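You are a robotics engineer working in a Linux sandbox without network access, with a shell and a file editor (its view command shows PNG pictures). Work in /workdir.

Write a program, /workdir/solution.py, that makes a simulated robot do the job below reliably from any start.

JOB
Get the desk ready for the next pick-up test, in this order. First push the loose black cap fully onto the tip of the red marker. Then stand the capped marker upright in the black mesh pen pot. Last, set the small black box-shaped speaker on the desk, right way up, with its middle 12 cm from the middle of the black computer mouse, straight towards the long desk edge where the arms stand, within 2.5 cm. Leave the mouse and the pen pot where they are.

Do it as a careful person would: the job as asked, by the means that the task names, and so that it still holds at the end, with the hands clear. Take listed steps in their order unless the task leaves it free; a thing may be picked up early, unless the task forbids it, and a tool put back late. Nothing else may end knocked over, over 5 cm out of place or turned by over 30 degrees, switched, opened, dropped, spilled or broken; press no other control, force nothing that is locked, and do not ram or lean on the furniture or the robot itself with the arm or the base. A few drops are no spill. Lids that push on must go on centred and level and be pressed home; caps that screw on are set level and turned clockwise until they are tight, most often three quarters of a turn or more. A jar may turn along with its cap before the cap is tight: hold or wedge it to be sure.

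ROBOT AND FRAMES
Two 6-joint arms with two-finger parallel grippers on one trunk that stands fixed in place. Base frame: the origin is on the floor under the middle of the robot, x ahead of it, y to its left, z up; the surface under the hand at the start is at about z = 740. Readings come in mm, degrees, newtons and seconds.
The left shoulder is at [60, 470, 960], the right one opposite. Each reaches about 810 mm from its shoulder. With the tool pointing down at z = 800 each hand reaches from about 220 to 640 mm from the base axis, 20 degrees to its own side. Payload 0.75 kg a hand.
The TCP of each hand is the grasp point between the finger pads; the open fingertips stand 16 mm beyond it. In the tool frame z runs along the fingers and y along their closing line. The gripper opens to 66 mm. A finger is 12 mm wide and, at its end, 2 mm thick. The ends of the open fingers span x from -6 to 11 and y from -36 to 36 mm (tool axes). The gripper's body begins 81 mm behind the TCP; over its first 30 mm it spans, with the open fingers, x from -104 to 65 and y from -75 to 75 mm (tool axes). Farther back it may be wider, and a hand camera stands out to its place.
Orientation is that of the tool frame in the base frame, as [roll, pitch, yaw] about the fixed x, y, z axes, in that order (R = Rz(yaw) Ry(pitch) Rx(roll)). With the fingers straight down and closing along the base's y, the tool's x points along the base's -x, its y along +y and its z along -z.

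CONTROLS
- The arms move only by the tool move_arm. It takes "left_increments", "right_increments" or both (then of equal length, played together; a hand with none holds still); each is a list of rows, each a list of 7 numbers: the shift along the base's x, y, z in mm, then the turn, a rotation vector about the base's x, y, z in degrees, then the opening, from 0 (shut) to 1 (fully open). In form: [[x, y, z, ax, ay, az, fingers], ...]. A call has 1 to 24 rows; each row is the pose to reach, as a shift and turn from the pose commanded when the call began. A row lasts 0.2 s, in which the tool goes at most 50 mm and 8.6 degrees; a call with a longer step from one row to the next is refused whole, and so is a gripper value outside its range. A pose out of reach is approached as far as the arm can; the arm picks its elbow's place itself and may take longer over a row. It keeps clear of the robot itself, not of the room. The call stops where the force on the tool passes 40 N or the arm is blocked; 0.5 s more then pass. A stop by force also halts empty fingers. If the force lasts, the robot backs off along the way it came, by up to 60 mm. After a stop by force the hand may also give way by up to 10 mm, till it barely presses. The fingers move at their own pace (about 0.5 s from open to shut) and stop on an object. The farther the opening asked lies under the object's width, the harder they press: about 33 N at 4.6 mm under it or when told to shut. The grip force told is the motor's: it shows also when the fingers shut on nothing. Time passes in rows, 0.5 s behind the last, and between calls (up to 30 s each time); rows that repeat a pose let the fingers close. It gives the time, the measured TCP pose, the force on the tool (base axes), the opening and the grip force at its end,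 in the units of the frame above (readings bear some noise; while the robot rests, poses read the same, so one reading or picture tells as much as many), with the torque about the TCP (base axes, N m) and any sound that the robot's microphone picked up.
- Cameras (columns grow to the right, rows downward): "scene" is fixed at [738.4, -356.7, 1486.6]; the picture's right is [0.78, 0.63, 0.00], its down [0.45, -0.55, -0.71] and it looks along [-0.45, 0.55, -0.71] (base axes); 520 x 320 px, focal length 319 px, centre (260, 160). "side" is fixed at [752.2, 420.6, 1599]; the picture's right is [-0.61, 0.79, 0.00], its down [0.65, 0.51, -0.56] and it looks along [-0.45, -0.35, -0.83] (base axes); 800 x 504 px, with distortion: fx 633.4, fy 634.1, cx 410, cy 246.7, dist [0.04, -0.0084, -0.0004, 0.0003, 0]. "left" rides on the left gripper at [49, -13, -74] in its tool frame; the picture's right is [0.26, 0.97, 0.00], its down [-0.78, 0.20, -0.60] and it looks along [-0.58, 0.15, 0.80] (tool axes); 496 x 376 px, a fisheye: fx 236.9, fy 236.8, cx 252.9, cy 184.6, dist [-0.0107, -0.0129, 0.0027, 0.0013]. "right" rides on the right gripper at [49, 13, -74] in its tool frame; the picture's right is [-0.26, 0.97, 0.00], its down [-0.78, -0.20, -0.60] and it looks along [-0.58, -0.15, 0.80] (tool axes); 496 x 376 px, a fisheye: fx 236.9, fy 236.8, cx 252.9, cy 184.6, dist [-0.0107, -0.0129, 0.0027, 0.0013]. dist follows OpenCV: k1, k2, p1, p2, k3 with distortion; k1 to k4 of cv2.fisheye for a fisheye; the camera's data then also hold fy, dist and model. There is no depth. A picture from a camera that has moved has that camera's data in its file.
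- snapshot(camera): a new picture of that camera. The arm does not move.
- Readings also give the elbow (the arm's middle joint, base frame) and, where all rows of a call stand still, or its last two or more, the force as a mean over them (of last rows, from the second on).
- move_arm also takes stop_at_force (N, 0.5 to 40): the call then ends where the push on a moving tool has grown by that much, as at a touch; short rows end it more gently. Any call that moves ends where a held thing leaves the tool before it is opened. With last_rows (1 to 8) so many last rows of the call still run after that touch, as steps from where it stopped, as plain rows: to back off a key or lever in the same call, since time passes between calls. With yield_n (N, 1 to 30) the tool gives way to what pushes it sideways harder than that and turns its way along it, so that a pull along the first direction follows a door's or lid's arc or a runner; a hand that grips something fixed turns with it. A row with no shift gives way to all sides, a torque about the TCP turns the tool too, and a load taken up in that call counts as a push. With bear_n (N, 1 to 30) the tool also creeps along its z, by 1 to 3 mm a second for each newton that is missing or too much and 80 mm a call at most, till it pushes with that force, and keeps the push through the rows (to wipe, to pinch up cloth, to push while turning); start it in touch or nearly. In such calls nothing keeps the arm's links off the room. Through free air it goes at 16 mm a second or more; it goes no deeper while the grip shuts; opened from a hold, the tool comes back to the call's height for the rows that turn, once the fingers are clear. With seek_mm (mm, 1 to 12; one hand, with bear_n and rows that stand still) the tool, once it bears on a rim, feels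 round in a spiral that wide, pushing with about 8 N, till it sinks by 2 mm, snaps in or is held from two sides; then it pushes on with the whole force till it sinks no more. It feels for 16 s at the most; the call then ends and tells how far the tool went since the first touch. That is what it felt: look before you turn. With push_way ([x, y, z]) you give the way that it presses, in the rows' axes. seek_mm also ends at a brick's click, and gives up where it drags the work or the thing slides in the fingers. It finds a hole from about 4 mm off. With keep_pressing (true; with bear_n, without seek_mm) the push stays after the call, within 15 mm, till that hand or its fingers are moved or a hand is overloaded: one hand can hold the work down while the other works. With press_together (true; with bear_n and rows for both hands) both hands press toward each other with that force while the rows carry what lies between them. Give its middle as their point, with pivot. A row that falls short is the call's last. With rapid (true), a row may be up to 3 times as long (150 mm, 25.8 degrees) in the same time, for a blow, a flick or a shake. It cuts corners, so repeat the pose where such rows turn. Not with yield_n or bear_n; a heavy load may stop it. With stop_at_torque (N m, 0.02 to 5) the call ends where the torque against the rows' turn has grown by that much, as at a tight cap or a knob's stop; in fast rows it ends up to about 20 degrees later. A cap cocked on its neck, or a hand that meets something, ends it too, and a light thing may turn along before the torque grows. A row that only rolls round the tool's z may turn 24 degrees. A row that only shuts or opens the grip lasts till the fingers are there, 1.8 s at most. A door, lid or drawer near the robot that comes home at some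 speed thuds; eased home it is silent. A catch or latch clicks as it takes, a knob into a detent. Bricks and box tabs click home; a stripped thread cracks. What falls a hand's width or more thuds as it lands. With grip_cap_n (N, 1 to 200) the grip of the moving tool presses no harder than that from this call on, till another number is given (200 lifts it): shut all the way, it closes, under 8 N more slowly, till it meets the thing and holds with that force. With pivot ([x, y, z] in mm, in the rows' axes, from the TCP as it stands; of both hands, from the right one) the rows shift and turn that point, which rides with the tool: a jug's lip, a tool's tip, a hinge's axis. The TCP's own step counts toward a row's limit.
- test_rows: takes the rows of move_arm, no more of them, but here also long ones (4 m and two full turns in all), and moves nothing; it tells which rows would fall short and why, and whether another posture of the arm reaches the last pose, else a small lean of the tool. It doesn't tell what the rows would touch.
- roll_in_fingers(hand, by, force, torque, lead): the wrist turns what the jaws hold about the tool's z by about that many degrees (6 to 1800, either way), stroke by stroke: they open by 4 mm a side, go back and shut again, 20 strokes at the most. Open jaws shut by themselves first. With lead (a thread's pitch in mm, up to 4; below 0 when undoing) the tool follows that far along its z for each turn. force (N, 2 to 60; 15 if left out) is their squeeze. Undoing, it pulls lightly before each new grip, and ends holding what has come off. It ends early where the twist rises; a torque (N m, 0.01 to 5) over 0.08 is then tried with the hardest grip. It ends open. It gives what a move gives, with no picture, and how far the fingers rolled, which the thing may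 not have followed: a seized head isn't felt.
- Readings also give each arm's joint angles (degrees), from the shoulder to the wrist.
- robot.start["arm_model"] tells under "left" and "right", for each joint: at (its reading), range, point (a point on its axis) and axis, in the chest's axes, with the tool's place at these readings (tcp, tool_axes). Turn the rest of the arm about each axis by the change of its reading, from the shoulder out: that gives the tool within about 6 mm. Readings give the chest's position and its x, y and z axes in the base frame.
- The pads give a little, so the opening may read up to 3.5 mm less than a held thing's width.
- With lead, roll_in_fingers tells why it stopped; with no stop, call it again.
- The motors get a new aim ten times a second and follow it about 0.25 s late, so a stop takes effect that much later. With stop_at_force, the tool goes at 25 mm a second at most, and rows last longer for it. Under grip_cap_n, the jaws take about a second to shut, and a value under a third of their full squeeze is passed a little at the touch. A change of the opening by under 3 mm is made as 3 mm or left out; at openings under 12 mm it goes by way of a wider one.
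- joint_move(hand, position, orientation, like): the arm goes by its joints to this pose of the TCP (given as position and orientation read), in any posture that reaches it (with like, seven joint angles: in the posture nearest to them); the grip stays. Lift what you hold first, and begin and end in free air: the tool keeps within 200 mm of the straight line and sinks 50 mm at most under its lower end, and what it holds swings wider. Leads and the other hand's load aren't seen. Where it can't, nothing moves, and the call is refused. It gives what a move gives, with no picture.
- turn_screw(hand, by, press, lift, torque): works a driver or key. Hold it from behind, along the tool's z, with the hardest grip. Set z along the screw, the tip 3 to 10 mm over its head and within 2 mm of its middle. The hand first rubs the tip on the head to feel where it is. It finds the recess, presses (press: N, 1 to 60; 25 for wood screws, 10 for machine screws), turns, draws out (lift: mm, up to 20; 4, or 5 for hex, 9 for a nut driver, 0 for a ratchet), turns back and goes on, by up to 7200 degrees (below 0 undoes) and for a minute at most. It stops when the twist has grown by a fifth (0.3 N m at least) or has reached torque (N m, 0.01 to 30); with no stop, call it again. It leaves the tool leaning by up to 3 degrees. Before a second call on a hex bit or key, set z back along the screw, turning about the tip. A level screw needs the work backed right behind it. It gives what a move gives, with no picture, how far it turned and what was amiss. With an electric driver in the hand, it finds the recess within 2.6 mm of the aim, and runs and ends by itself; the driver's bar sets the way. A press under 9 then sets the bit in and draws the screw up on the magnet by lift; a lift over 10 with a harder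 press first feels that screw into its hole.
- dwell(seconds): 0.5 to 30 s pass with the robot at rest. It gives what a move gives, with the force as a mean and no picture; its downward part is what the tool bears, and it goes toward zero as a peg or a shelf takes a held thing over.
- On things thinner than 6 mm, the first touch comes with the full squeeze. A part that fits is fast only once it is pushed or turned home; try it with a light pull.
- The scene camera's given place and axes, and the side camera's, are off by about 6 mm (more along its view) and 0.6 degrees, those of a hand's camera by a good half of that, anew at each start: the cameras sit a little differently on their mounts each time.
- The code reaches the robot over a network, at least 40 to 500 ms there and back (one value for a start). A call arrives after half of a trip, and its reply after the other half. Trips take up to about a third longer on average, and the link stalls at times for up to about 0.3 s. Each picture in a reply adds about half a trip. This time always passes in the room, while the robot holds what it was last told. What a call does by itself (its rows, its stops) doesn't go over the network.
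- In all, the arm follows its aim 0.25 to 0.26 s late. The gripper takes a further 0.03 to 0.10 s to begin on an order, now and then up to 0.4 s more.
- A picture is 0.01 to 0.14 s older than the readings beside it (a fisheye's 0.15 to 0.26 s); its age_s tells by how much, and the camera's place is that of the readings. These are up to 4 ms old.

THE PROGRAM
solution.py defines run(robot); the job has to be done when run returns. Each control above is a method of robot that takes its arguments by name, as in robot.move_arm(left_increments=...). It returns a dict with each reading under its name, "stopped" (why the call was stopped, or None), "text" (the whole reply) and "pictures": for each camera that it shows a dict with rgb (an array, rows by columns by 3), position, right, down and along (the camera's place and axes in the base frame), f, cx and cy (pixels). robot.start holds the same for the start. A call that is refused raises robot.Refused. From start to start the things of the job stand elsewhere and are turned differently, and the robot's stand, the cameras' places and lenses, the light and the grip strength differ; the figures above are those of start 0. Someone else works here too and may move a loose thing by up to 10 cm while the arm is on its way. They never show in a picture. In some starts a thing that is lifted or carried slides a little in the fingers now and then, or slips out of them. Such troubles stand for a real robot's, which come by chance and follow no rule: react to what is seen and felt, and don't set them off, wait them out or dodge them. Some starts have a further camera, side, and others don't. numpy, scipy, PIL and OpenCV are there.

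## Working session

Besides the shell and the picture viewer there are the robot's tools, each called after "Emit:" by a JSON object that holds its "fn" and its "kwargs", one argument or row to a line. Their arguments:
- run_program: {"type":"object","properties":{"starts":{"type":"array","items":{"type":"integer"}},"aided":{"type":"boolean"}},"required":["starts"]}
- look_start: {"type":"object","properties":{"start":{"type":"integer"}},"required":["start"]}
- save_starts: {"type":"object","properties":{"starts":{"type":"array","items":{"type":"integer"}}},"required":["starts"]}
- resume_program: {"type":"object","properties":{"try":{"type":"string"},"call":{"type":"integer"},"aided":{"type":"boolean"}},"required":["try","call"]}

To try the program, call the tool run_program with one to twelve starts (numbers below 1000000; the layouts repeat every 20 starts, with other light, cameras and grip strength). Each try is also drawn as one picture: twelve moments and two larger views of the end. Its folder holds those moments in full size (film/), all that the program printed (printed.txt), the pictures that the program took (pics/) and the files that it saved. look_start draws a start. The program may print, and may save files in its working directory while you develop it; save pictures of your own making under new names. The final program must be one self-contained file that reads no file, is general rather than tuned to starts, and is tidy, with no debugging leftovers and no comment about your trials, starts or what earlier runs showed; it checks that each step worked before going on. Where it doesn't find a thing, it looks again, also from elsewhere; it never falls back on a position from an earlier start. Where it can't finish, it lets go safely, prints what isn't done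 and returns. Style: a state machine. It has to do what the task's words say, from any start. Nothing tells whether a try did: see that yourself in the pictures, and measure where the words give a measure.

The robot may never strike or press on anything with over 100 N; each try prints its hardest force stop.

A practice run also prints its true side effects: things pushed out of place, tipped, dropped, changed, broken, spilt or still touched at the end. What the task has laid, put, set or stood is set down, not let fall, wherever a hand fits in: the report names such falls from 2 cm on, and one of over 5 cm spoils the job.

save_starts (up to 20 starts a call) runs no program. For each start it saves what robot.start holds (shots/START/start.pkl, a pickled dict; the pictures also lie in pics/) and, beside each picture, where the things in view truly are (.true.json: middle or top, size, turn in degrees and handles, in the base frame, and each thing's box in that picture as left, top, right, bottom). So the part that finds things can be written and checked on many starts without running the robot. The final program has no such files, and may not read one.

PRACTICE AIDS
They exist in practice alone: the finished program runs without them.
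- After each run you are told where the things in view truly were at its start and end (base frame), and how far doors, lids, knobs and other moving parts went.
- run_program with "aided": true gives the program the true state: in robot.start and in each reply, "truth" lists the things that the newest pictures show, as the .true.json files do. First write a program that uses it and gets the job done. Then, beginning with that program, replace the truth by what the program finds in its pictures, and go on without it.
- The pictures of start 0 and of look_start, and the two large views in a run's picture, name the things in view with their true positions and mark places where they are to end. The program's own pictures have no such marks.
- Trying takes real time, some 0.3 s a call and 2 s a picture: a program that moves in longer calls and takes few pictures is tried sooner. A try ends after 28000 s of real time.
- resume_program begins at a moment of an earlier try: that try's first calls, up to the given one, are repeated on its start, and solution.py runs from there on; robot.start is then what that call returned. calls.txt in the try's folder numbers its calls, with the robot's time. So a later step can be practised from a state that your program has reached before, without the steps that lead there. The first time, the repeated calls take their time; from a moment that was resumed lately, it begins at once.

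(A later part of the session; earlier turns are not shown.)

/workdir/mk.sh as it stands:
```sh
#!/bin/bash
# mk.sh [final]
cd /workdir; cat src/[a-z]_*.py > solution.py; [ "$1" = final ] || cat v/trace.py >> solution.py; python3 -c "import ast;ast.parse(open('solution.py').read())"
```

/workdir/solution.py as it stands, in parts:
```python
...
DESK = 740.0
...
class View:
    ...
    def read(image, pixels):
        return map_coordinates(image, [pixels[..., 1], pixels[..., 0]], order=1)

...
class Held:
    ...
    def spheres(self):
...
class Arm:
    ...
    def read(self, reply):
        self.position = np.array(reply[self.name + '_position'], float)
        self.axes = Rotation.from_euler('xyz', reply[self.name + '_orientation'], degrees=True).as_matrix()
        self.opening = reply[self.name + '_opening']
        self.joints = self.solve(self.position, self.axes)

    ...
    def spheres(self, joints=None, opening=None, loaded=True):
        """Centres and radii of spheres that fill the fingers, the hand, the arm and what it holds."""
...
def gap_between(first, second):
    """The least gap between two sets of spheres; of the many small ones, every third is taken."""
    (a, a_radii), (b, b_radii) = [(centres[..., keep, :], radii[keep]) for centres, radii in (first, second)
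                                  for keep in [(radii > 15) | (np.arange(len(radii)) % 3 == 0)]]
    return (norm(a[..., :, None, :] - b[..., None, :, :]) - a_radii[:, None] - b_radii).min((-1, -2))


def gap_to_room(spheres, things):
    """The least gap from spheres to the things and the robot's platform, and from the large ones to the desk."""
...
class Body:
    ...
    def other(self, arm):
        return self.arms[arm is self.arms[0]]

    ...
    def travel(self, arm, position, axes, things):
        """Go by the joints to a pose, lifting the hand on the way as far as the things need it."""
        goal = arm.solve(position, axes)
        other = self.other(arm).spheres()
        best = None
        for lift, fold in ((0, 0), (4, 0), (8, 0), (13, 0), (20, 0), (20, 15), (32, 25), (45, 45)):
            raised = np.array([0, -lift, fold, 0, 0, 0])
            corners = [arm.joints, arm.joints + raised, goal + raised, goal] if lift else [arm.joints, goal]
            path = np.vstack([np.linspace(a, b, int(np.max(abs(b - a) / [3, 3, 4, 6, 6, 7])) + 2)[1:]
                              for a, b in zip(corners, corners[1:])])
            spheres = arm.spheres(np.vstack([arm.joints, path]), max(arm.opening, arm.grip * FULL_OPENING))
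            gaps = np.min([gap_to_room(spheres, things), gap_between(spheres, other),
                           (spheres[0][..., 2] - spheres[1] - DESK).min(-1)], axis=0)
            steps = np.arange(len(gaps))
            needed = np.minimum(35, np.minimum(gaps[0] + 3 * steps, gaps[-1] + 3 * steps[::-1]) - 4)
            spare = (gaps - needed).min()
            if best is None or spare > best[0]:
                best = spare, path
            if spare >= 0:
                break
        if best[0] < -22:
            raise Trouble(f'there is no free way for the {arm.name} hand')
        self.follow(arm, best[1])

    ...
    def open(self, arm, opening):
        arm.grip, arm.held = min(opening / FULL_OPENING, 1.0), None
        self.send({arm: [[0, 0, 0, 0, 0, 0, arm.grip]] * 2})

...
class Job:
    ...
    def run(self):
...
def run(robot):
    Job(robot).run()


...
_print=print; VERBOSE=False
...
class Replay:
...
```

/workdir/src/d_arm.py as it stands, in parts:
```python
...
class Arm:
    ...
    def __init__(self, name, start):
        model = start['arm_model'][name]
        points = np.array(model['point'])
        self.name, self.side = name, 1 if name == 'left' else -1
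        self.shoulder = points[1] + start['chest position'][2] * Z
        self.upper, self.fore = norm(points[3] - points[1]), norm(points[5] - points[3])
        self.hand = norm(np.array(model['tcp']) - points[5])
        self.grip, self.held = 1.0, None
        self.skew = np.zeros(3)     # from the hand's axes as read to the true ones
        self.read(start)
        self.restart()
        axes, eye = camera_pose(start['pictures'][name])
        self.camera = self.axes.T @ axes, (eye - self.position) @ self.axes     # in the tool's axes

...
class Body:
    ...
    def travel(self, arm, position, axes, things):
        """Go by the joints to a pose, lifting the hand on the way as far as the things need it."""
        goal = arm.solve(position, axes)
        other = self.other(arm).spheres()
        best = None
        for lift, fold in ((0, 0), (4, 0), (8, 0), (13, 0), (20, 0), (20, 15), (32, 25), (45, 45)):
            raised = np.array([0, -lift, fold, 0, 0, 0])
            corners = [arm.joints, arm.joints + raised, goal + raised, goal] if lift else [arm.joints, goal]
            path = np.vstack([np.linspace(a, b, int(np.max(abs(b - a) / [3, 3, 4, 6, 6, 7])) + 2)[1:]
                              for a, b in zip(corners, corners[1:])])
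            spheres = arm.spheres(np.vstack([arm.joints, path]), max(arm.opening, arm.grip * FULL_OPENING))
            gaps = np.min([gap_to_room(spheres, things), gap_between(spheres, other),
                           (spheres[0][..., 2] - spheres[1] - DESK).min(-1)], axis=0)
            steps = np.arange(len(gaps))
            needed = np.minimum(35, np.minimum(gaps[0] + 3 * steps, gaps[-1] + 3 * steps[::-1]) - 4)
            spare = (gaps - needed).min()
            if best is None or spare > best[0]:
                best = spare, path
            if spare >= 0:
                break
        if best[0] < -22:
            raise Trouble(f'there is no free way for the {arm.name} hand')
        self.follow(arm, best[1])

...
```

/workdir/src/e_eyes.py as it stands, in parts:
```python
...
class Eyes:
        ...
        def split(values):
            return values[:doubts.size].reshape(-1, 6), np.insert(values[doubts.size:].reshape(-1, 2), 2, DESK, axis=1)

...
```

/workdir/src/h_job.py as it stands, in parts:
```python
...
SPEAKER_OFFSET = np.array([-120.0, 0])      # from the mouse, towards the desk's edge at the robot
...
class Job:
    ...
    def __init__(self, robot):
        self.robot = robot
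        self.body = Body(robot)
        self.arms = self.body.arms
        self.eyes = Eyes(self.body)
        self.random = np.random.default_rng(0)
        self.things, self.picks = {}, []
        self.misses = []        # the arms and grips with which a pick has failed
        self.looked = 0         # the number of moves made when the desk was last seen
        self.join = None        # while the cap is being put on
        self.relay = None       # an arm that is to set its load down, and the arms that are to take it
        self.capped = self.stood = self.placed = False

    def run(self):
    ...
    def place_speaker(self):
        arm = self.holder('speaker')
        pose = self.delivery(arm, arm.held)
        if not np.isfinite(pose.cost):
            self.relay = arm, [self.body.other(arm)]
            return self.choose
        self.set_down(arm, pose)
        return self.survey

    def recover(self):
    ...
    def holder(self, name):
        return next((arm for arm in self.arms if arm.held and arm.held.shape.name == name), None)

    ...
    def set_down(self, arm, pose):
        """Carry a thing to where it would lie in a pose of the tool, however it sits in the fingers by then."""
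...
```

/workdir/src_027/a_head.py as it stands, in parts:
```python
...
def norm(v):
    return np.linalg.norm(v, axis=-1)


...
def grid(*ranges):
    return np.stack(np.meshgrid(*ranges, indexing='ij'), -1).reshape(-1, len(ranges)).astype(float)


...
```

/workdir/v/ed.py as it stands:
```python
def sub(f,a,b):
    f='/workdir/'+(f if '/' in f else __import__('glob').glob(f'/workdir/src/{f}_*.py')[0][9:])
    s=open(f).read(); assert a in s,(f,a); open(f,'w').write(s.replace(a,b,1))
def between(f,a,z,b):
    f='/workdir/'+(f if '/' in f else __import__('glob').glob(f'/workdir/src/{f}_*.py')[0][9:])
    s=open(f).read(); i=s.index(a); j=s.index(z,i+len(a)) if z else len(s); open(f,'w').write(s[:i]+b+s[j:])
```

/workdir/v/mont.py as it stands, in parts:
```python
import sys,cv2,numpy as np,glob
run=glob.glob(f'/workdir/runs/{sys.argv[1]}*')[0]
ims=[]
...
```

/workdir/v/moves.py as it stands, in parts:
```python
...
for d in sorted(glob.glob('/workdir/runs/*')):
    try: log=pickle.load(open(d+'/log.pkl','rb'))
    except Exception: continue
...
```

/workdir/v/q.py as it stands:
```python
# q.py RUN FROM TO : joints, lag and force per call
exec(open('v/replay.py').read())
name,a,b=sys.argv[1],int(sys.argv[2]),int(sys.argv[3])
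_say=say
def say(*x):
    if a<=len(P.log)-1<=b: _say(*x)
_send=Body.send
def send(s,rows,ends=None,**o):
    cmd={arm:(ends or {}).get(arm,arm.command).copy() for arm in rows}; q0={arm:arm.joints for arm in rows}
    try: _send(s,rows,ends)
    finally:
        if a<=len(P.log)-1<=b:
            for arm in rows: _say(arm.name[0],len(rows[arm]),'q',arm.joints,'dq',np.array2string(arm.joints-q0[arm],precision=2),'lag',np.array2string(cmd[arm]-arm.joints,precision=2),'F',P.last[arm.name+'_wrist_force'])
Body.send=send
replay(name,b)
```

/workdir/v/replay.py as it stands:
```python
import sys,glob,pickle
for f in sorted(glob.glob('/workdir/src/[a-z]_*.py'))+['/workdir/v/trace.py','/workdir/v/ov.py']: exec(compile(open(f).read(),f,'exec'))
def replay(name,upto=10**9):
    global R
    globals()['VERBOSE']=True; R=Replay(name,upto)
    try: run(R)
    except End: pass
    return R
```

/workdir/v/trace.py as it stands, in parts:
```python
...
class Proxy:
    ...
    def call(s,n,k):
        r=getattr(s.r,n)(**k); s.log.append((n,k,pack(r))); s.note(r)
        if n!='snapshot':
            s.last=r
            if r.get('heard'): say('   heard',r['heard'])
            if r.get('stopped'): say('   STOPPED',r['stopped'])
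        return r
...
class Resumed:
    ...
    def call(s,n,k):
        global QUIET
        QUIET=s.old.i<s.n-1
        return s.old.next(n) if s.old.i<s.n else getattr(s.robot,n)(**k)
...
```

```bash
cd /workdir; grep -n -B6 -A3 'no free way' runs/027_start13/trace.txt | cut -c1-200 | head -50; sed -n '/== stand_marker/,$p' runs/027_start10/trace.txt | cut -c1-170 | head -50
```

```text
17-[56 103s]    shut left 11.9 24.4
18-[57 105s] == cap_marker
19-[58 105s]    in_fingers [(0.79, array([-0.7,  0.1, -2. ,  0.5, -0.4])), (0.79, array([ 0. , -0. , -3.9, -1.6, -0.5]))]
20-[59 105s]    in_fingers [(0.83, array([-1.5,  0.1, -1.1, -3.6,  1.1])), (0.87, array([-1.4,  0.7, -5.3, -8. ,  0.4]))]
21-[63 105s]    seen mou 0.71 e2 | spe 0.83 e2
22-[68 113s]    seen mou 0.71 e4 | pot 0.53 e5 | spe 1.27 e4
23:!! cap_marker: there is no free way for the right hand
24-[68 113s] == recover
25-[68 113s] == survey
26-[74 124s]    seen mou 0.73 e2 | pot 0.49 e3 | spe 0.84 e3
27-[74 124s] == cap_marker
28-[75 124s]    in_fingers [(0.81, array([ 0.2,  0.2, -0.9, -0.7,  0. ])), (0.61, array([ 0.1,  0.2, -2.2, -3.4,  0.1]))]
29-[76 124s]    in_fingers [(0.82, array([ 0. ,  0.1, -0.6, -0.2,  0.1])), (0.86, array([-0.2,  0.6, -4. , -4.3, -0.6]))]
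30-[82 136s]    seen mou 0.73 e2 | spe 0.86 e2
31:!! cap_marker: there is no free way for the right hand
32-[82 136s] == recover
33-[82 136s] == survey
34-[88 148s]    seen mou 0.73 e2 | pot 0.49 e3 | spe 0.83 e3
[513 906s] == stand_marker
[517 906s]    seen mou 1.34 e8 | pot 1.15 e6 | spe 1.08 e6
[523 921s]    seen mou 1.36 e10 | pot 0.93 e9 | spe 1.07 e8
[526 938s]    in_fingers [(0.87, array([-0.1, -0.1,  0.5, -0.6, -0.2])), (0.86, array([ 0.2, -0.3,  1.7, -1.3, -0.3]))]
[530 938s]    seen mou 1.35 e13 | pot 0.94 e12 | spe 1.62 e10
[530 938s]    close pot [342.  46.] h0 s0.60 e[12.  3.] z0 skew [ 2.8 -4.3 -0.7]
[537 950s]    seen mou 1.45 e11 | pot 0.59 e12 | spe 1.08 e10
[537 950s]    close pot [333.  46.] h0 s0.50 e[3. 3.] z6 skew [ 3.6 -3.3 -2.1]
[539 960s]    touch -2.4 [4.8, -3.1, 10.1]
[542 964s] == survey
[546 964s]    seen mou 1.40 e13 | pot 0.52 e14 | spe 1.07 e11
[551 974s]    seen mou 0.87 e8 | pot 0.83 e7 | spe 1.60 e6
[556 983s]    seen mou 1.31 e5 | pot 0.70 e5 | spe 2.09 e4 | mar 0.45 e57
[556 983s]    red_in True
[556 983s] == take speaker right 7.7 (-43,) []
[561 993s]    seen mou 1.29 e9 | pot 0.76 e9 | spe 1.58 e8
[566 1003s]    seen pot 0.67 e8 | spe 1.64 e7
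[566 1003s]    close spe [567.   6.] h148 s0.81 e[-4.  1.] z-2 skew [ 3.2  0.4 -1.1]
[571 1010s]    seen pot 0.68 e7 | spe 1.60 e6
[571 1010s]    close spe [569.   5.] h149 s0.76 e[-2. -0.] z-3 skew [ 3.1  0.8 -0.9]
[580 1034s]    touch 0.5 [-18.5, -14.1, 11.6]
[582 1038s]    shut right 44.2 20.7
[583 1041s] == place_speaker
[587 1041s]    seen pot 0.67 e13
[594 1062s]    seen mou 1.46 e12 | pot 0.67 e12
[595 1062s]    in_fingers [(0.79, array([-6.5, -0. , -2. ,  3.8, -0. ])), (0.78, array([-7.3, -0.2, -2.3,  3.6, -0. ]))]
[598 1071s]    touch 2.5 [-9.4, -18.6, 18.7]
[602 1076s]    in_fingers [(0.17, array([-1.5, -0.6,  0.1, -0. ,  0.1])), (0.57, array([  1.6,  -1. , -13.6,   3.5,   2.3]))]
[604 1079s] == survey
[608 1079s]    seen mou 1.43 e3 | pot 0.66 e3 | spe 1.17 e5
[613 1087s]    seen mou 1.37 e2 | pot 0.55 e2 | spe 1.15 e4
[618 1098s]    seen mou 1.26 e13 | pot 0.59 e12 | spe 1.67 e13 | mar 0.45 e65
[618 1098s]    red_in True
[618 1098s] == take speaker right 0.8 (5,) []
[623 1109s]    seen mou 1.33 e11 | pot 0.77 e10 | spe 1.69 e12
[628 1118s]    seen mou 1.37 e2 | pot 0.75 e2 | spe 1.75 e3
[628 1118s]    close spe [ 299. -179.] h10 s0.86 e[-1. -1.] z0 skew [ 2.8  2.1 -1.6]
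[633 1126s]    seen mou 1.31 e1 | pot 0.76 e0 | spe 1.03 e1
[633 1126s]    close spe [ 301. -180.] h10 s0.84 e[ 1. -2.] z0 skew [ 2.9  1.6 -1.7]
[636 1136s]    touch -0.0 [-13.8, -13.8, 19.4]
[638 1140s]    shut right 31.8 21.5
[639 1141s] == place_speaker
[643 1141s]    seen mou 1.38 e13 | pot 0.75 e13
[648 1148s]    seen mou 0.84 e14 | pot 0.75 e14
[649 1148s]    in_fingers [(0.74, array([ 1.7,  0.2, -3.8,  5. ,  0.1])), (0.76, array([ 1.9,  0.2, -4.2,  6.4, -0.3]))]
[651 1156s]    touch -0.4 [-0.9, 0.3, 17.4]
[655 1160s]    in_fingers [(0.47, array([-4.8,  5.3, -0.2,  1.5,  0.2])), (0.76, array([ -2.2,  -0.3, -16.9,   1.3,   0.2]))]
[657 1164s] == survey
[661 1164s]    seen mou 1.36 e1 | pot 0.75 e1 | spe 1.62 e2
[666 1173s]    seen mou 1.28 e1 | pot 0.57 e0 | spe 1.61 e2
```

```bash
cd /workdir; grep -n -A22 '    def survey(self):' runs/027_start10/solution.py | sed -n 3,24p; grep -n "red_in" runs/027_start10/solution.py; sed -n '1,/== stand_marker/p' runs/027_start10/trace.txt | grep -E '==|!!' | cut -c1-150 | tr '\n' ';'
```

```text
1371-        found = {}
1372-        for lookout in LOOKOUTS:
1373-            for arm in sorted(self.arms, key=lambda a: not a.held):
1374-                self.withdraw(arm, lookout if lookout[1] > 100 or arm.side > 0 else (lookout[0], 250))
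1375-            found = {**found, **self.eyes.survey(self.on_desk())}
1376-            self.things.update(found)
1377-            self.looked = self.body.moves
1378-            if self.capped and not self.holder('marker') and 'pot' in found:
1379-                lying = 'marker' in found and found['marker'].score > 0.7
1380-                self.stood = self.eyes.red_in(found['pot']) and (self.stood or not lying)
1381-            if self.stood:
1382-                self.things.pop('marker', None)
1383-            missing = self.needed() - set(found)
1384-            if not missing:
1385-                self.placed = self.stood and not self.holder('speaker') and norm(
1386-                    found['speaker'].xy - found['mouse'].xy - SPEAKER_OFFSET) < 14
1387-                return self.choose
1388-        raise Trouble('not in sight: ' + ', '.join(sorted(missing)))
1389-
1390-    def choose(self):
1391-        if self.relay:
923:    def red_in(self, pot):
1380:                self.stood = self.eyes.red_in(found['pot']) and (self.stood or not lying)
1734:hook(Eyes,'red_in',lambda s,r,*a:say('   red_in',r))
[0 0s] == take marker right 1.9 (12,) [];[25 59s] == take cap left 2.4 (-42,) [];[52 112s] == cap_marker;!! cap_marker: the cap catches on the marker;[142 273s] == recover;[143 277s] == survey;[158 302s] == cap_marker;!! cap_marker: the cap does not come into line with the marker;[238 409s] == recover;[239 412s] == survey;[255 442s] == cap_marker;!! cap_marker: the cap catches on the marker;[340 600s] == recover;[341 602s] == survey;[358 634s] == cap_marker;!! cap_marker: the cap catches on the marker;[442 794s] == recover;[443 797s] == survey;[459 825s] == cap_marker;[513 906s] == stand_marker;
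```

```bash
cd /workdir; cat > v/way.py <<'E'
import sys,glob,pickle
src=open(glob.glob(f'/workdir/runs/{sys.argv[1]}*')[0]+'/solution.py').read()
src=src.replace("            spare = (gaps - needed).min()\n","            spare = (gaps - needed).min(); DBG.append((lift,fold,round(spare),int(np.argmin(gaps-needed)),len(gaps),gap_to_room(spheres, things).min().round(),gap_between(spheres, other).min().round(),(spheres[0][..., 2] - spheres[1] - DESK).min().round()))\n")
src=src.replace("        best = None\n        for lift","        best = None; DBG=[]\n        for lift").replace("        if best[0] < -22:\n","        if best[0] < -5: _print(arm.name,arm.joints,goal,self.other(arm).joints,*DBG,sep='\\n')\n        if best[0] < -22:\n")
exec(src)
try: run(Replay(sys.argv[1],int(sys.argv[2])))
except End: pass
E
python3 v/way.py 027_start13 95 | cut -c1-150 | sed 's/np.float64//g'
```

```text
right
[ 52.5  30.5 107.2 -12.7  65.9 -19. ]
[ 34.2  31.6 116.4 103.3  60.4  82.2]
[-35.5  31.   75.2 -41.3  59.8 -39.3]
(0, 0, -68, 9, 21, (-33.0), (94.0), (18.0))
(4, 0, -61, 11, 25, (-26.0), (79.0), (26.0))
(8, 0, -54, 12, 27, (-19.0), (77.0), (26.0))
(13, 0, -45, 13, 31, (-10.0), (77.0), (26.0))
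(20, 0, -24, 13, 35, (11.0), (77.0), (26.0))
(20, 15, -69, 12, 35, (-34.0), (94.0), (26.0))
(32, 25, -51, 14, 43, (-16.0), (94.0), (26.0))
(45, 45, -58, 21, 53, (-23.0), (94.0), (26.0))
cap_marker: there is no free way for the right hand
right
[ 52.5  30.6 107.2 -12.7  65.8 -19. ]
[ 32.6  34.9 118.5  94.9  63.4  90.5]
[-36.8  36.3  83.3 -52.9  54.3 -42.2]
(0, 0, -74, 8, 19, (-39.0), (91.0), (6.0))
(4, 0, -65, 10, 23, (-30.0), (81.0), (24.0))
(8, 0, -58, 11, 25, (-23.0), (80.0), (24.0))
(13, 0, -50, 13, 29, (-15.0), (80.0), (24.0))
(20, 0, -31, 13, 33, (4.0), (80.0), (24.0))
(20, 15, -74, 11, 33, (-39.0), (91.0), (24.0))
(32, 25, -54, 14, 41, (-19.0), (91.0), (24.0))
(45, 45, -65, 22, 51, (-30.0), (91.0), (24.0))
cap_marker: there is no free way for the right hand
```

```bash
cd /workdir; python3 - <<'E'
exec(open('v/ed.py').read())
sub('d','''        for lift, fold in ((0, 0), (4, 0), (8, 0), (13, 0), (20, 0), (20, 15), (32, 25), (45, 45)):
            raised = np.array([0, -lift, fold, 0, 0, 0])
            corners = [arm.joints, arm.joints + raised, goal + raised, goal] if lift else [arm.joints, goal]
''','''        for lift, fold in sorted(grid((0, 4, 8, 13, 20, 32, 45), (0, -12, 15, -25, 30)), key=norm):
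            raised = np.array([0, -lift, fold, 0, 0, 0])
            corners = [arm.joints, arm.joints + raised, goal + raised, goal] if raised.any() else [arm.joints, goal]
            if fold and not all(45 < corner[2] < 150 for corner in corners[1:3]):
                continue
''')
sub('h','''                self.placed = self.stood and not self.holder('speaker') and norm(
                    found['speaker'].xy - found['mouse'].xy - SPEAKER_OFFSET) < 14
''','''                self.placed = self.stood and not self.holder('speaker') and norm(
                    found['speaker'].xy - found['mouse'].xy - SPEAKER_OFFSET) < min(11 + 3 * self.deliveries, 21)
''')
sub('h',"        self.set_down(arm, pose)\n        return self.survey\n","        self.deliveries += 1\n        self.set_down(arm, pose)\n        return self.survey\n")
sub('h',"        self.capped = self.stood = self.placed = False\n","        self.deliveries = 0     # how often the speaker has been set down before the mouse\n        self.capped = self.stood = self.placed = False\n")
E
./mk.sh
```

```text
(no output)
```

Emit:
{"fn": "run_program", "kwargs": {
  "starts": [15,16,18,19,3,10],
  "aided": true
}}

```text
start 15: the program ran to its end; ended at 526 s after 370 calls; force stops 2, the hardest at 40 N; side effects: none; picture: runs/030_start15/film.png
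truly, at the start (base frame, mm): red marker middle [413.0, 0.0, 746.0], turned -90.0 degrees; pen pot middle [328.0, 128.0, 789.0], turned 178.0 degrees; small speaker middle [452.0, 123.0, 750.0], turned 170.0 degrees; desk top [595.0, -350.0, 740.0], turned -90.0 degrees; computer mouse middle [553.0, -145.0, 760.0], turned -89.0 degrees; red marker cap middle [500.0, -20.0, 765.0], turned -90.0 degrees; main mouse button middle [579.0, -132.0, 763.0], turned to -0.0 degrees (shut 0.0, open 2.0); scroll wheel middle [584.0, -144.0, 761.0], turned to -0.0 degrees (shut 0.0, open 360.0); menu mouse button middle [583.0, -157.0, 762.0], turned to -0.0 degrees (shut 0.0, open 2.0); mouse mat middle [520.0, 320.0, 742.0], turned -87.0 degrees
truly, at the end (base frame, mm): red marker middle [314.0, 109.0, 807.0], turned -128.0 degrees; pen pot middle [328.0, 128.0, 789.0], turned 178.0 degrees; small speaker middle [427.0, -146.0, 750.0], turned 146.0 degrees; desk top [595.0, -350.0, 740.0], turned -90.0 degrees; computer mouse middle [553.0, -145.0, 760.0], turned -89.0 degrees; red marker cap middle [308.0, 102.0, 856.0], turned -149.0 degrees; mouse mat middle [520.0, 320.0, 742.0], turned -87.0 degrees; menu mouse button middle [583.0, -157.0, 762.0], turned to -0.0 degrees (shut 0.0, open 2.0); main mouse button middle [579.0, -132.0, 763.0], turned to -0.0 degrees (shut 0.0, open 2.0); scroll wheel middle [584.0, -144.0, 761.0], turned to -0.0 degrees (shut 0.0, open 360.0); small usb plug middle [592.0, -362.0, 772.0], turned -2.0 degrees; round power plug middle [645.0, -384.0, 774.0], turned -2.0 degrees; board power socket middle [645.0, -400.0, 774.0], slid to 0.0 (shut 0.0, open 0.0); usb cable middle [665.0, -235.0, 747.0]; green circuit board middle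 [626.0, -443.0, 769.0], turned -92.0 degrees; wide tape strip middle [551.0, -526.0, 740.0], turned -90.0 degrees
truly, parts that move: main mouse button turns from 0 (shut) to 2 (open) degrees: -0 at the start, -0 to -0 on the way, -0 at the end; scroll wheel turns from 0 (shut) to 360 (open) degrees: -0 at the start, -0 to -0 on the way, -0 at the end; menu mouse button turns from 0 (shut) to 2 (open) degrees: -0 at the start, -0 to -0 on the way, -0 at the end; back arrow key slides from 0 (shut) to 2 (open) mm: -0 at the start, -0 to -0 on the way, -0 at the end; second alt key slides from 0 (shut) to 2 (open) mm: -0 at the start, -0 to -0 on the way, -0 at the end; down arrow key slides from 0 (shut) to 2 (open) mm: -0 at the start, -0 to -0 on the way, -0 at the end; second ctrl key slides from 0 (shut) to 2 (open) mm: -0 at the start, -0 to -0 on the way, -0 at the end; space key slides from 0 (shut) to 2 (open) mm: -0 at the start, -0 to -0 on the way, -0 at the end
fetch_speaker: stopped in row 4 (left hand): the force on the tool passed its limit at 40 N (the readings are from after the stop); the commanded pose is now the measured one
survey: moved meanwhile: pot
survey: moved meanwhile: pot
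fetch_speaker: moved meanwhile: pot
survey: moved meanwhile: pot
fetch_speaker: stopped in row 4 (left hand): the force on the tool passed its limit at 40 N (the readings are from after the stop); the commanded pose is now the measured one
The desk is ready.
371 calls, picks ['marker', 'cap', 'speaker', 'speaker'] pecks 2

start 16: the program ran to its end; ended at 384 s after 224 calls; force stops 0; side effects: none; picture: runs/030_start16/film.png
truly, at the start (base frame, mm): red marker middle [463.0, 0.0, 746.0], turned -90.0 degrees; pen pot middle [398.0, 265.0, 789.0], turned 84.0 degrees; small speaker middle [451.0, 61.0, 750.0], turned 46.0 degrees; desk top [645.0, -350.0, 740.0], turned -90.0 degrees; computer mouse middle [679.0, -36.0, 760.0], turned -89.0 degrees; red marker cap middle [550.0, -20.0, 765.0], turned -90.0 degrees; mouse mat middle [570.0, 320.0, 742.0], turned -87.0 degrees
truly, at the end (base frame, mm): red marker middle [394.0, 243.0, 807.0], turned -98.0 degrees; pen pot middle [398.0, 265.0, 789.0], turned 84.0 degrees; small speaker middle [558.0, -37.0, 750.0], turned 59.0 degrees; desk top [645.0, -350.0, 740.0], turned -90.0 degrees; computer mouse middle [679.0, -36.0, 760.0], turned -89.0 degrees; red marker cap middle [393.0, 232.0, 856.0], turned -123.0 degrees; mouse mat middle [570.0, 320.0, 742.0], turned -87.0 degrees; small usb plug middle [642.0, -362.0, 772.0], turned -2.0 degrees
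truly, parts that move: main mouse button turns from 0 (shut) to 2 (open) degrees: -0 at the start, -0 to -0 on the way, -0 at the end; menu mouse button turns from 0 (shut) to 2 (open) degrees: -0 at the start, -0 to -0 on the way, -0 at the end; scroll wheel turns from 0 (shut) to 360 (open) degrees: -0 at the start, -0 to -0 on the way, -0 at the end; back arrow key slides from 0 (shut) to 2 (open) mm: -0 at the start, -0 to -0 on the way, -0 at the end; down arrow key slides from 0 (shut) to 2 (open) mm: -0 at the start, -0 to -0 on the way, -0 at the end; second alt key slides from 0 (shut) to 2 (open) mm: -0 at the start, -0 to -0 on the way, -0 at the end; second ctrl key slides from 0 (shut) to 2 (open) mm: -0 at the start, -0 to -0 on the way, -0 at the end; space key slides from 0 (shut) to 2 (open) mm: -0 at the start, -0 to -0 on the way, -0 at the end
The desk is ready.
225 calls, picks ['marker', 'cap', 'speaker'] pecks 3

start 18: the program ran to its end; ended at 536 s after 370 calls; force stops 0; side effects: none; picture: runs/030_start18/film.png
truly, at the start (base frame, mm): red marker middle [413.0, -50.0, 746.0], turned -90.0 degrees; pen pot middle [405.0, 29.0, 789.0], turned -83.0 degrees; small speaker middle [632.0, 80.0, 750.0], turned 54.0 degrees; desk top [595.0, -400.0, 740.0], turned -90.0 degrees; computer mouse middle [467.0, -124.0, 760.0], turned -89.0 degrees; red marker cap middle [500.0, -70.0, 765.0], turned -90.0 degrees; main mouse button middle [493.0, -111.0, 763.0], turned to -0.0 degrees (shut 0.0, open 2.0); menu mouse button middle [497.0, -136.0, 762.0], turned to -0.0 degrees (shut 0.0, open 2.0); scroll wheel middle [498.0, -123.0, 761.0], turned to -0.0 degrees (shut 0.0, open 360.0); mouse mat middle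 [520.0, 270.0, 742.0], turned -87.0 degrees
truly, at the end (base frame, mm): red marker middle [406.0, 3.0, 807.0], turned -93.0 degrees; pen pot middle [405.0, 28.0, 789.0], turned -84.0 degrees; small speaker middle [348.0, -115.0, 750.0], turned -119.0 degrees; desk top [595.0, -400.0, 740.0], turned -90.0 degrees; computer mouse middle [467.0, -124.0, 760.0], turned -89.0 degrees; red marker cap middle [406.0, -5.0, 857.0], turned -69.0 degrees; menu mouse button middle [497.0, -136.0, 762.0], turned to -0.0 degrees (shut 0.0, open 2.0); mouse mat middle [520.0, 270.0, 742.0], turned -87.0 degrees; scroll wheel middle [498.0, -123.0, 761.0], turned to -0.0 degrees (shut 0.0, open 360.0); main mouse button middle [493.0, -111.0, 763.0], turned to -0.0 degrees (shut 0.0, open 2.0); small usb plug middle [592.0, -412.0, 772.0], turned -2.0 degrees; board usb socket middle [591.0, -449.0, 772.0], slid to 0.0 (shut 0.0, open 0.0); usb cable middle [665.0, -285.0, 747.0]; round power plug middle [645.0, -434.0, 774.0], turned -2.0 degrees
truly, parts that move: main mouse button turns from 0 (shut) to 2 (open) degrees: -0 at the start, -0 to -0 on the way, -0 at the end; menu mouse button turns from 0 (shut) to 2 (open) degrees: -0 at the start, -0 to -0 on the way, -0 at the end; scroll wheel turns from 0 (shut) to 360 (open) degrees: -0 at the start, -0 to -0 on the way, -0 at the end; board usb socket slides from 0 (shut) to 0 (open) mm: 0 at the start, 0 to 0 on the way, 0 at the end; back arrow key slides from 0 (shut) to 2 (open) mm: -0 at the start, -0 to -0 on the way, -0 at the end; down arrow key slides from 0 (shut) to 2 (open) mm: -0 at the start, -0 to -0 on the way, -0 at the end; forward arrow key slides from 0 (shut) to 2 (open) mm: -0 at the start, -0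 to -0 on the way, -0 at the end; second ctrl key slides from 0 (shut) to 2 (open) mm: -0 at the start, -0 to -0 on the way, -0 at the end
fetch_speaker: the speaker has slipped out of the right hand
The desk is ready.
371 calls, picks ['marker', 'marker', 'cap', 'speaker', 'speaker', 'speaker'] pecks 1

start 19: the program ran to its end; ended at 489 s after 319 calls; force stops 0; side effects: none; picture: runs/030_start19/film.png
truly, at the start (base frame, mm): red marker middle [463.0, 0.0, 746.0], turned -90.0 degrees; pen pot middle [392.0, 183.0, 789.0], turned -180.0 degrees; small speaker middle [483.0, 158.0, 750.0], turned -125.0 degrees; desk top [645.0, -350.0, 740.0], turned -90.0 degrees; computer mouse middle [561.0, -104.0, 760.0], turned -89.0 degrees; red marker cap middle [550.0, -20.0, 765.0], turned -90.0 degrees; main mouse button middle [587.0, -90.0, 763.0], turned to -0.0 degrees (shut 0.0, open 2.0)
truly, at the end (base frame, mm): red marker middle [384.0, 161.0, 807.0], turned -111.0 degrees; pen pot middle [392.0, 183.0, 789.0], turned -180.0 degrees; small speaker middle [440.0, -108.0, 750.0], turned -19.0 degrees; desk top [645.0, -350.0, 740.0], turned -90.0 degrees; computer mouse middle [561.0, -104.0, 760.0], turned -89.0 degrees; red marker cap middle [380.0, 152.0, 856.0], turned -167.0 degrees; mouse mat middle [570.0, 320.0, 742.0], turned -87.0 degrees; menu mouse button middle [591.0, -115.0, 762.0], turned to -0.0 degrees (shut 0.0, open 2.0); scroll wheel middle [592.0, -102.0, 761.0], turned to -0.0 degrees (shut 0.0, open 360.0); main mouse button middle [587.0, -90.0, 763.0], turned to -0.0 degrees (shut 0.0, open 2.0); small usb plug middle [642.0, -362.0, 772.0], turned -2.0 degrees
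truly, parts that move: main mouse button turns from 0 (shut) to 2 (open) degrees: -0 at the start, -0 to -0 on the way, -0 at the end; scroll wheel turns from 0 (shut) to 360 (open) degrees: -0 at the start, -0 to -0 on the way, -0 at the end; menu mouse button turns from 0 (shut) to 2 (open) degrees: -0 at the start, -0 to -0 on the way, -0 at the end; second alt key slides from 0 (shut) to 2 (open) mm: -0 at the start, -0 to -0 on the way, -0 at the end; second ctrl key slides from 0 (shut) to 2 (open) mm: -0 at the start, -0 to -0 on the way, -0 at the end; space key slides from 0 (shut) to 2 (open) mm: -0 at the start, -0 to -0 on the way, -0 at the end; board power socket slides from 0 (shut) to 0 (open) mm: 0 at the start, 0 to 0 on the way, 0 at the end; alt key slides from 0 (shut) to 2 (open) mm: -0 at the start, -0 to -0 on the way, -0 at the end
The desk is ready.
320 calls, picks ['marker', 'cap', 'speaker', 'speaker'] pecks 6

start 3: the program ran to its end; ended at 389 s after 260 calls; force stops 0; side effects: none; picture: runs/030_start3/film.png
truly, at the start (base frame, mm): red marker middle [413.0, 0.0, 746.0], turned -90.0 degrees; pen pot middle [324.0, 212.0, 789.0], turned 33.0 degrees; small speaker middle [645.0, 99.0, 750.0], turned -97.0 degrees; desk top [595.0, -350.0, 740.0], turned -90.0 degrees; computer mouse middle [637.0, -137.0, 760.0], turned -89.0 degrees; red marker cap middle [500.0, -20.0, 765.0], turned -90.0 degrees
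truly, at the end (base frame, mm): red marker middle [319.0, 201.0, 807.0], turned -113.0 degrees; pen pot middle [324.0, 212.0, 789.0], turned 34.0 degrees; small speaker middle [523.0, -139.0, 750.0], turned -141.0 degrees; desk top [595.0, -350.0, 740.0], turned -90.0 degrees; computer mouse middle [637.0, -137.0, 760.0], turned -89.0 degrees; red marker cap middle [319.0, 201.0, 857.0], turned -172.0 degrees; mouse mat middle [520.0, 320.0, 742.0], turned -87.0 degrees; small usb plug middle [592.0, -362.0, 772.0], turned -2.0 degrees; eighth lead plug middle [619.0, -450.0, 785.0], turned -92.0 degrees; usb cable middle [665.0, -235.0, 747.0]; green circuit board middle [626.0, -443.0, 769.0], turned -92.0 degrees; menu mouse button middle [667.0, -149.0, 762.0], turned to -0.0 degrees (shut 0.0, open 2.0); main mouse button middle [663.0, -124.0, 763.0], turned to -0.0 degrees (shut 0.0, open 2.0); scroll wheel middle [668.0, -136.0, 761.0], turned to -0.0 degrees (shut 0.0, open 360.0); wide tape strip middle [551.0, -526.0, 740.0], turned -90.0 degrees
truly, parts that move: main mouse button turns from 0 (shut) to 2 (open) degrees: -0 at the start, -0 to -0 on the way, -0 at the end; scroll wheel turns from 0 (shut) to 360 (open) degrees: -0 at the start, -0 to -0 on the way, -0 at the end; menu mouse button turns from 0 (shut) to 2 (open) degrees: -0 at the start, -0 to -0 on the way, -0 at the end; back arrow key slides from 0 (shut) to 2 (open) mm: -0 at the start, -0 to -0 on the way, -0 at the end; second alt key slides from 0 (shut) to 2 (open) mm: -0 at the start, -0 to -0 on the way, -0 at the end; down arrow key slides from 0 (shut) to 2 (open) mm: -0 at the start, -0 to -0 on the way, -0 at the end; second ctrl key slides from 0 (shut) to 2 (open) mm: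 -0 at the start, -0 to -0 on the way, -0 at the end; board usb socket slides from 0 (shut) to 0 (open) mm: 0 at the start, 0 to 0 on the way, 0 at the end
The desk is ready.
261 calls, picks ['marker', 'cap', 'speaker', 'speaker'] pecks 1

start 10: the program ran to its end; ended at 757 s after 433 calls; force stops 0; side effects: none; picture: runs/030_start10/film.png
truly, at the start (base frame, mm): red marker middle [413.0, -50.0, 746.0], turned -90.0 degrees; pen pot middle [330.0, 43.0, 789.0], turned -43.0 degrees; small speaker middle [571.0, 5.0, 750.0], turned -35.0 degrees; desk top [595.0, -400.0, 740.0], turned -90.0 degrees; computer mouse middle [429.0, -190.0, 760.0], turned -89.0 degrees; menu mouse button middle [459.0, -202.0, 762.0], turned to -0.0 degrees (shut 0.0, open 2.0); scroll wheel middle [460.0, -189.0, 761.0], turned to -0.0 degrees (shut 0.0, open 360.0); main mouse button middle [455.0, -177.0, 763.0], turned to -0.0 degrees (shut 0.0, open 2.0); red marker cap middle [500.0, -70.0, 765.0], turned -90.0 degrees; small usb plug middle [592.0, -412.0, 772.0], turned -2.0 degrees; mouse mat middle [520.0, 270.0, 742.0], turned -87.0 degrees; round power plug middle [645.0, -434.0, 774.0], turned -2.0 degrees; usb cable middle [665.0, -285.0, 747.0]; board power socket middle [645.0, -450.0, 774.0], slid to 0.0 (shut 0.0, open 0.0); green circuit board middle [626.0, -493.0, 769.0], turned -92.0 degrees; second board lead middle [629.0, -574.0, 812.0]
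truly, at the end (base frame, mm): red marker middle [345.0, 60.0, 807.0], turned 142.0 degrees; pen pot middle [330.0, 43.0, 789.0], turned -43.0 degrees; small speaker middle [299.0, -183.0, 750.0], turned -42.0 degrees; desk top [595.0, -400.0, 740.0], turned -90.0 degrees; computer mouse middle [429.0, -190.0, 760.0], turned -89.0 degrees; red marker cap middle [353.0, 68.0, 856.0], turned -29.0 degrees; menu mouse button middle [459.0, -202.0, 762.0], turned to -0.0 degrees (shut 0.0, open 2.0); main mouse button middle [455.0, -177.0, 763.0], turned to -0.0 degrees (shut 0.0, open 2.0); scroll wheel middle [460.0, -189.0, 761.0], turned to -0.0 degrees (shut 0.0, open 360.0); mouse mat middle [520.0, 270.0, 742.0], turned -87.0 degrees; small usb plug middle [592.0, -412.0, 772.0], turned -2.0 degrees; usb cable middle [665.0, -285.0, 747.0]; round power plug middle [645.0, -434.0, 774.0], turned -2.0 degrees; board power socket middle [645.0, -450.0, 774.0], slid to 0.0 (shut 0.0, open 0.0); seventh lead plug middle [626.0, -488.0, 785.0], turned -92.0 degrees; eighth lead plug middle [619.0, -500.0, 785.0], turned -92.0 degrees
truly, parts that move: menu mouse button turns from 0 (shut) to 2 (open) degrees: -0 at the start, -0 to -0 on the way, -0 at the end; scroll wheel turns from 0 (shut) to 360 (open) degrees: -0 at the start, -0 to -0 on the way, -0 at the end; main mouse button turns from 0 (shut) to 2 (open) degrees: -0 at the start, -0 to -0 on the way, -0 at the end; board power socket slides from 0 (shut) to 0 (open) mm: 0 at the start, 0 to 0 on the way, 0 at the end; forward arrow key slides from 0 (shut) to 2 (open) mm: -0 at the start, -0 to -0 on the way, -0 at the end; back arrow key slides from 0 (shut) to 2 (open) mm: -0 at the start, -0 to -0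 on the way, -0 at the end; second alt key slides from 0 (shut) to 2 (open) mm: -0 at the start, -0 to -0 on the way, -0 at the end; down arrow key slides from 0 (shut) to 2 (open) mm: -0 at the start, -0 to -0 on the way, -0 at the end
fetch_parts: the marker has slipped out of the right hand
The desk is ready.
434 calls, picks ['marker', 'marker', 'marker', 'cap', 'speaker', 'speaker', 'speaker'] pecks 3
```

```bash
cd /workdir; sed -n '/== stand_marker/,$p' runs/030_start15/trace.txt | cut -c1-150 | head -75
```

```text
[119 154s] == stand_marker
[123 154s]    seen mou 0.83 e8 | pot 0.60 e5 | spe 1.40 e7
[129 164s]    seen mou 0.80 e6 | pot 0.75 e4 | spe 1.09 e6
[132 174s]    in_fingers [(0.91, array([-3.2,  0.1, -0.2, -1.4, -0.3])), (0.92, array([-4.4,  0.5, -3.1,  0.4, -0.1]))]
[136 174s]    seen mou 1.39 e1 | pot 1.07 e2 | spe 1.73 e1
[136 174s]    close pot [337. 132.] h0 s0.55 e[9. 4.] z3 skew [ 7.  -6.5 -0.9]
[142 182s]    seen mou 1.39 e7 | pot 0.78 e6 | spe 1.11 e7
[142 182s]    close pot [333. 131.] h0 s0.58 e[5. 3.] z12 skew [ 6.2 -6.2 -1.2]
[144 189s]    touch 0.2 [1.5, -0.2, 12.4]
[147 193s] == survey
[151 193s]    seen mou 1.38 e4 | pot 1.09 e5 | spe 1.37 e3
[156 200s]    seen mou 1.27 e5 | pot 1.13 e4 | spe 1.56 e5
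[161 207s]    seen mou 1.72 e6 | pot 0.93 e5 | spe 1.55 e6 | mar 0.71 e46
[161 207s]    red_in True
[161 207s] == take speaker left 6.9 (-43,) []
[166 214s]    seen mou 1.26 e5 | pot 1.26 e4 | spe 1.54 e5
[171 223s]    seen mou 0.84 e16 | pot 1.22 e17 | spe 1.68 e17
[171 223s]    close spe [468. 121.] h174 s0.86 e[16. -2.] z3 skew [ 9.4 -3.  -4. ]
[176 230s]    seen mou 0.75 e16 | pot 1.21 e16 | spe 1.57 e17
[176 230s]    close spe [471. 122.] h173 s0.80 e[19. -1.] z6 skew [10.1 -3.2 -4.3]
[183 243s]    STOPPED stopped in row 4 (left hand): the force on the tool passed its limit at 40 N (the readings are from after the stop); the command
!! fetch_speaker: stopped in row 4 (left hand): the force on the tool passed its limit at 40 N (the readings are from after the stop); the commanded p
[183 243s] == recover
[184 245s] == survey
[188 245s]    seen mou 1.21 e15 | spe 0.89 e17 | pot 0.29 e36
!! survey: moved meanwhile: pot
[188 245s] == recover
[188 245s] == survey
[193 255s]    seen mou 0.79 e9 | pot 1.29 e9 | spe 1.42 e9
!! survey: moved meanwhile: pot
[193 255s] == recover
[193 255s] == survey
[198 262s]    seen mou 1.51 e6 | pot 0.96 e6 | spe 1.46 e7 | mar 0.70 e46
[198 262s]    red_in True
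[198 262s] == take speaker left 8.8 (-10, 5, -24, 20, -35, -43) ['right']
[203 270s]    seen mou 1.04 e5 | pot 1.28 e5 | spe 1.43 e6
[208 278s]    seen mou 0.84 e10 | spe 1.18 e10
[208 278s]    close spe [453. 133.] h-9 s0.89 e[ 1. 10.] z3 skew [ 7.9 -4.6 -4. ]
[213 284s]    seen mou 0.84 e2 | spe 0.64 e7 | pot 0.28 e36
!! fetch_speaker: moved meanwhile: pot
[213 284s] == recover
[213 284s] == survey
[218 291s]    seen mou 1.21 e5 | pot 1.23 e4 | spe 1.52 e5
!! survey: moved meanwhile: pot
[218 291s] == recover
[218 291s] == survey
[223 298s]    seen mou 1.64 e6 | pot 0.92 e5 | spe 1.52 e6 | mar 0.71 e47
[223 298s]    red_in True
[223 298s] == take speaker left 6.8 (-43,) []
[228 307s]    seen mou 1.16 e5 | pot 1.21 e4 | spe 1.51 e5
[233 318s]    seen mou 1.31 e14 | pot 1.23 e14 | spe 1.66 e15
[233 318s]    close spe [468. 123.] h172 s0.85 e[16.  0.] z2 skew [ 9.7 -3.  -6.2]
[238 324s]    seen mou 0.77 e16 | pot 1.19 e16 | spe 1.61 e17
[238 324s]    close spe [469. 122.] h172 s0.81 e[17. -1.] z6 skew [ 9.7 -2.7 -6.7]
[245 338s]    STOPPED stopped in row 4 (left hand): the force on the tool passed its limit at 40 N (the readings are from after the stop); the command
!! fetch_speaker: stopped in row 4 (left hand): the force on the tool passed its limit at 40 N (the readings are from after the stop); the commanded p
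[245 338s] == recover
[246 340s] == survey
[250 340s]    seen mou 1.05 e10 | spe 0.85 e10
[255 351s]    seen mou 0.74 e9 | pot 1.31 e9 | spe 1.36 e9
[260 359s]    seen mou 1.53 e6 | pot 0.97 e6 | spe 1.44 e7 | mar 0.71 e46
[260 359s]    red_in True
[260 359s] == take speaker left 8.8 (-10, 5, -24, 20, -35, -43) ['right']
[265 368s]    seen mou 1.03 e5 | pot 1.27 e5 | spe 1.43 e5
[270 377s]    seen mou 0.84 e10 | spe 1.19 e10
[270 377s]    close spe [452. 133.] h169 s0.88 e[ 0. 10.] z3 skew [ 7.7 -4.1 -5.9]
[275 383s]    seen mou 0.84 e2 | spe 0.61 e7
[275 383s]    close spe [453. 130.] h169 s0.85 e[1. 7.] z3 skew [ 7.2 -4.1 -6.1]
[282 395s]    touch 2.9 [-6.1, 4.0, 14.1]
[284 398s]    shut left 33.1 32.9
[285 399s] == pass_on
[289 399s]    seen mou 0.84 e2
[297 424s]    seen mou 0.84 e3 | pot 0.55 e4
[298 424s]    in_fingers [(0.83, array([-0.8, -0.4, -3.7, -0.9,  0.1])), (0.86, array([-1.1, -0.9, -4.9,  1.4, -0.5]))]
[300 432s]    touch 6.5 [5.1, -8.1, 12.3]
```

```bash
cd /workdir; python3 v/q.py 030_start15 175 184 | cut -c1-190; cat > v/mont.py <<'E'
# mont.py RUN call... : the pictures taken at these calls
import sys,cv2,numpy as np,glob,pickle
run=glob.glob(f'/workdir/runs/{sys.argv[1]}*')[0]
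log=pickle.load(open(run+'/log.pkl','rb'))
files={c:sorted(glob.glob(f'{run}/pics/*_{c}.png'),key=lambda f:int(f.split('/')[-1].split('_')[0])) for c in('left','right','scene','side')}
at={}
for i,(n,k,r) in enumerate(log):
    for c in (r.get('pictures') or {}): at.setdefault(i,[]).append(files[c].pop(0))
ims=[]
for n in sys.argv[2:]:
    im=cv2.imread(at[int(n)][0]); h=400; im=cv2.resize(im,(int(im.shape[1]*h/im.shape[0]),h)); cv2.putText(im,n,(3,14),0,0.5,(0,255,0),1); ims.append(im)
cv2.imwrite('/workdir/v/a.png',np.hstack(ims))
E
python3 v/mont.py 030_start15 173 174 175
```

```text
[176 230s]    seen mou 0.75 e16 | pot 1.21 e16 | spe 1.57 e17
[176 230s]    close spe [471. 122.] h173 s0.80 e[19. -1.] z6 skew [10.1 -3.2 -4.3]
[177 236s] l 3 q [-22.6  47.3  91.7 -75.   51.8 124.3] dq [-3.41  5.25 -3.63 -4.54 -2.58  1.48] lag [-0.5   0.34 -0.64 -1.18 -1.6   1.24] F [-12.0, 6.4, 6.6]
[178 237s] l 3 q [-23.1  47.8  91.  -75.9  51.4 125. ] dq [-0.49  0.5  -0.69 -0.89 -0.46  0.68] lag [-0.91  0.74 -0.99 -0.94 -1.54  0.67] F [-13.7, 11.4, 11.5]
[179 238s] l 2 q [-23.1  47.8  91.  -75.9  51.1 124. ] dq [-0.06 -0.01  0.04 -0.05 -0.27 -0.94] lag [-1.45  0.75 -0.   -0.87 -2.06  0.99] F [6.3, 8.6, 11.5]
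[180 240s] l 2 q [-23.3  47.9  90.6 -75.6  51.3 125. ] dq [-0.17  0.09 -0.38  0.34  0.22  0.96] lag [-1.63  1.06 -0.84 -0.69 -1.59  0.61] F [-13.8, 14.8, 15.1]
[181 240s] l 2 q [-23.4  47.8  90.9 -76.   50.7 123.9] dq [-0.15 -0.09  0.27 -0.42 -0.57 -1.07] lag [-1.81  1.15  0.16 -0.79 -1.95  1.01] F [10.9, 7.4, 12.5]
[182 242s] l 2 q [-23.4  48.   90.5 -75.7  51.3 124.9] dq [ 0.02  0.18 -0.39  0.29  0.59  0.94] lag [-1.86  1.37 -0.56 -0.4  -1.5   0.76] F [-9.8, 13.5, 15.4]
[183 243s]    STOPPED stopped in row 4 (left hand): the force on the tool passed its limit at 40 N (the readings are from after the stop); the commanded pose is now the measured one
[183 243s] l 4 q [-23.3  48.3  90.2 -75.9  51.8 124.4] dq [ 0.14  0.28 -0.28 -0.11  0.45 -0.42] lag [-2.06  3.13 -0.78 -1.43 -2.5   2.22] F [-1.7, -0.3, 0.2]
fetch_speaker: stopped in row 4 (left hand): the force on the tool passed its limit at 40 N (the readings are from after the stop); the commanded pose is now the measured one
[183 243s] == recover
[184 245s] l 8 q [-23.3  37.1  91.3 -68.3  54.9 112.3] dq [ -0.02 -11.2    1.09   7.6    3.09 -12.1 ] lag [ 0.02 -1.58 -0.09 -0.09  0.28 -0.29] F [-1.2, 0.2, -7.3]
[184 245s] == survey
```

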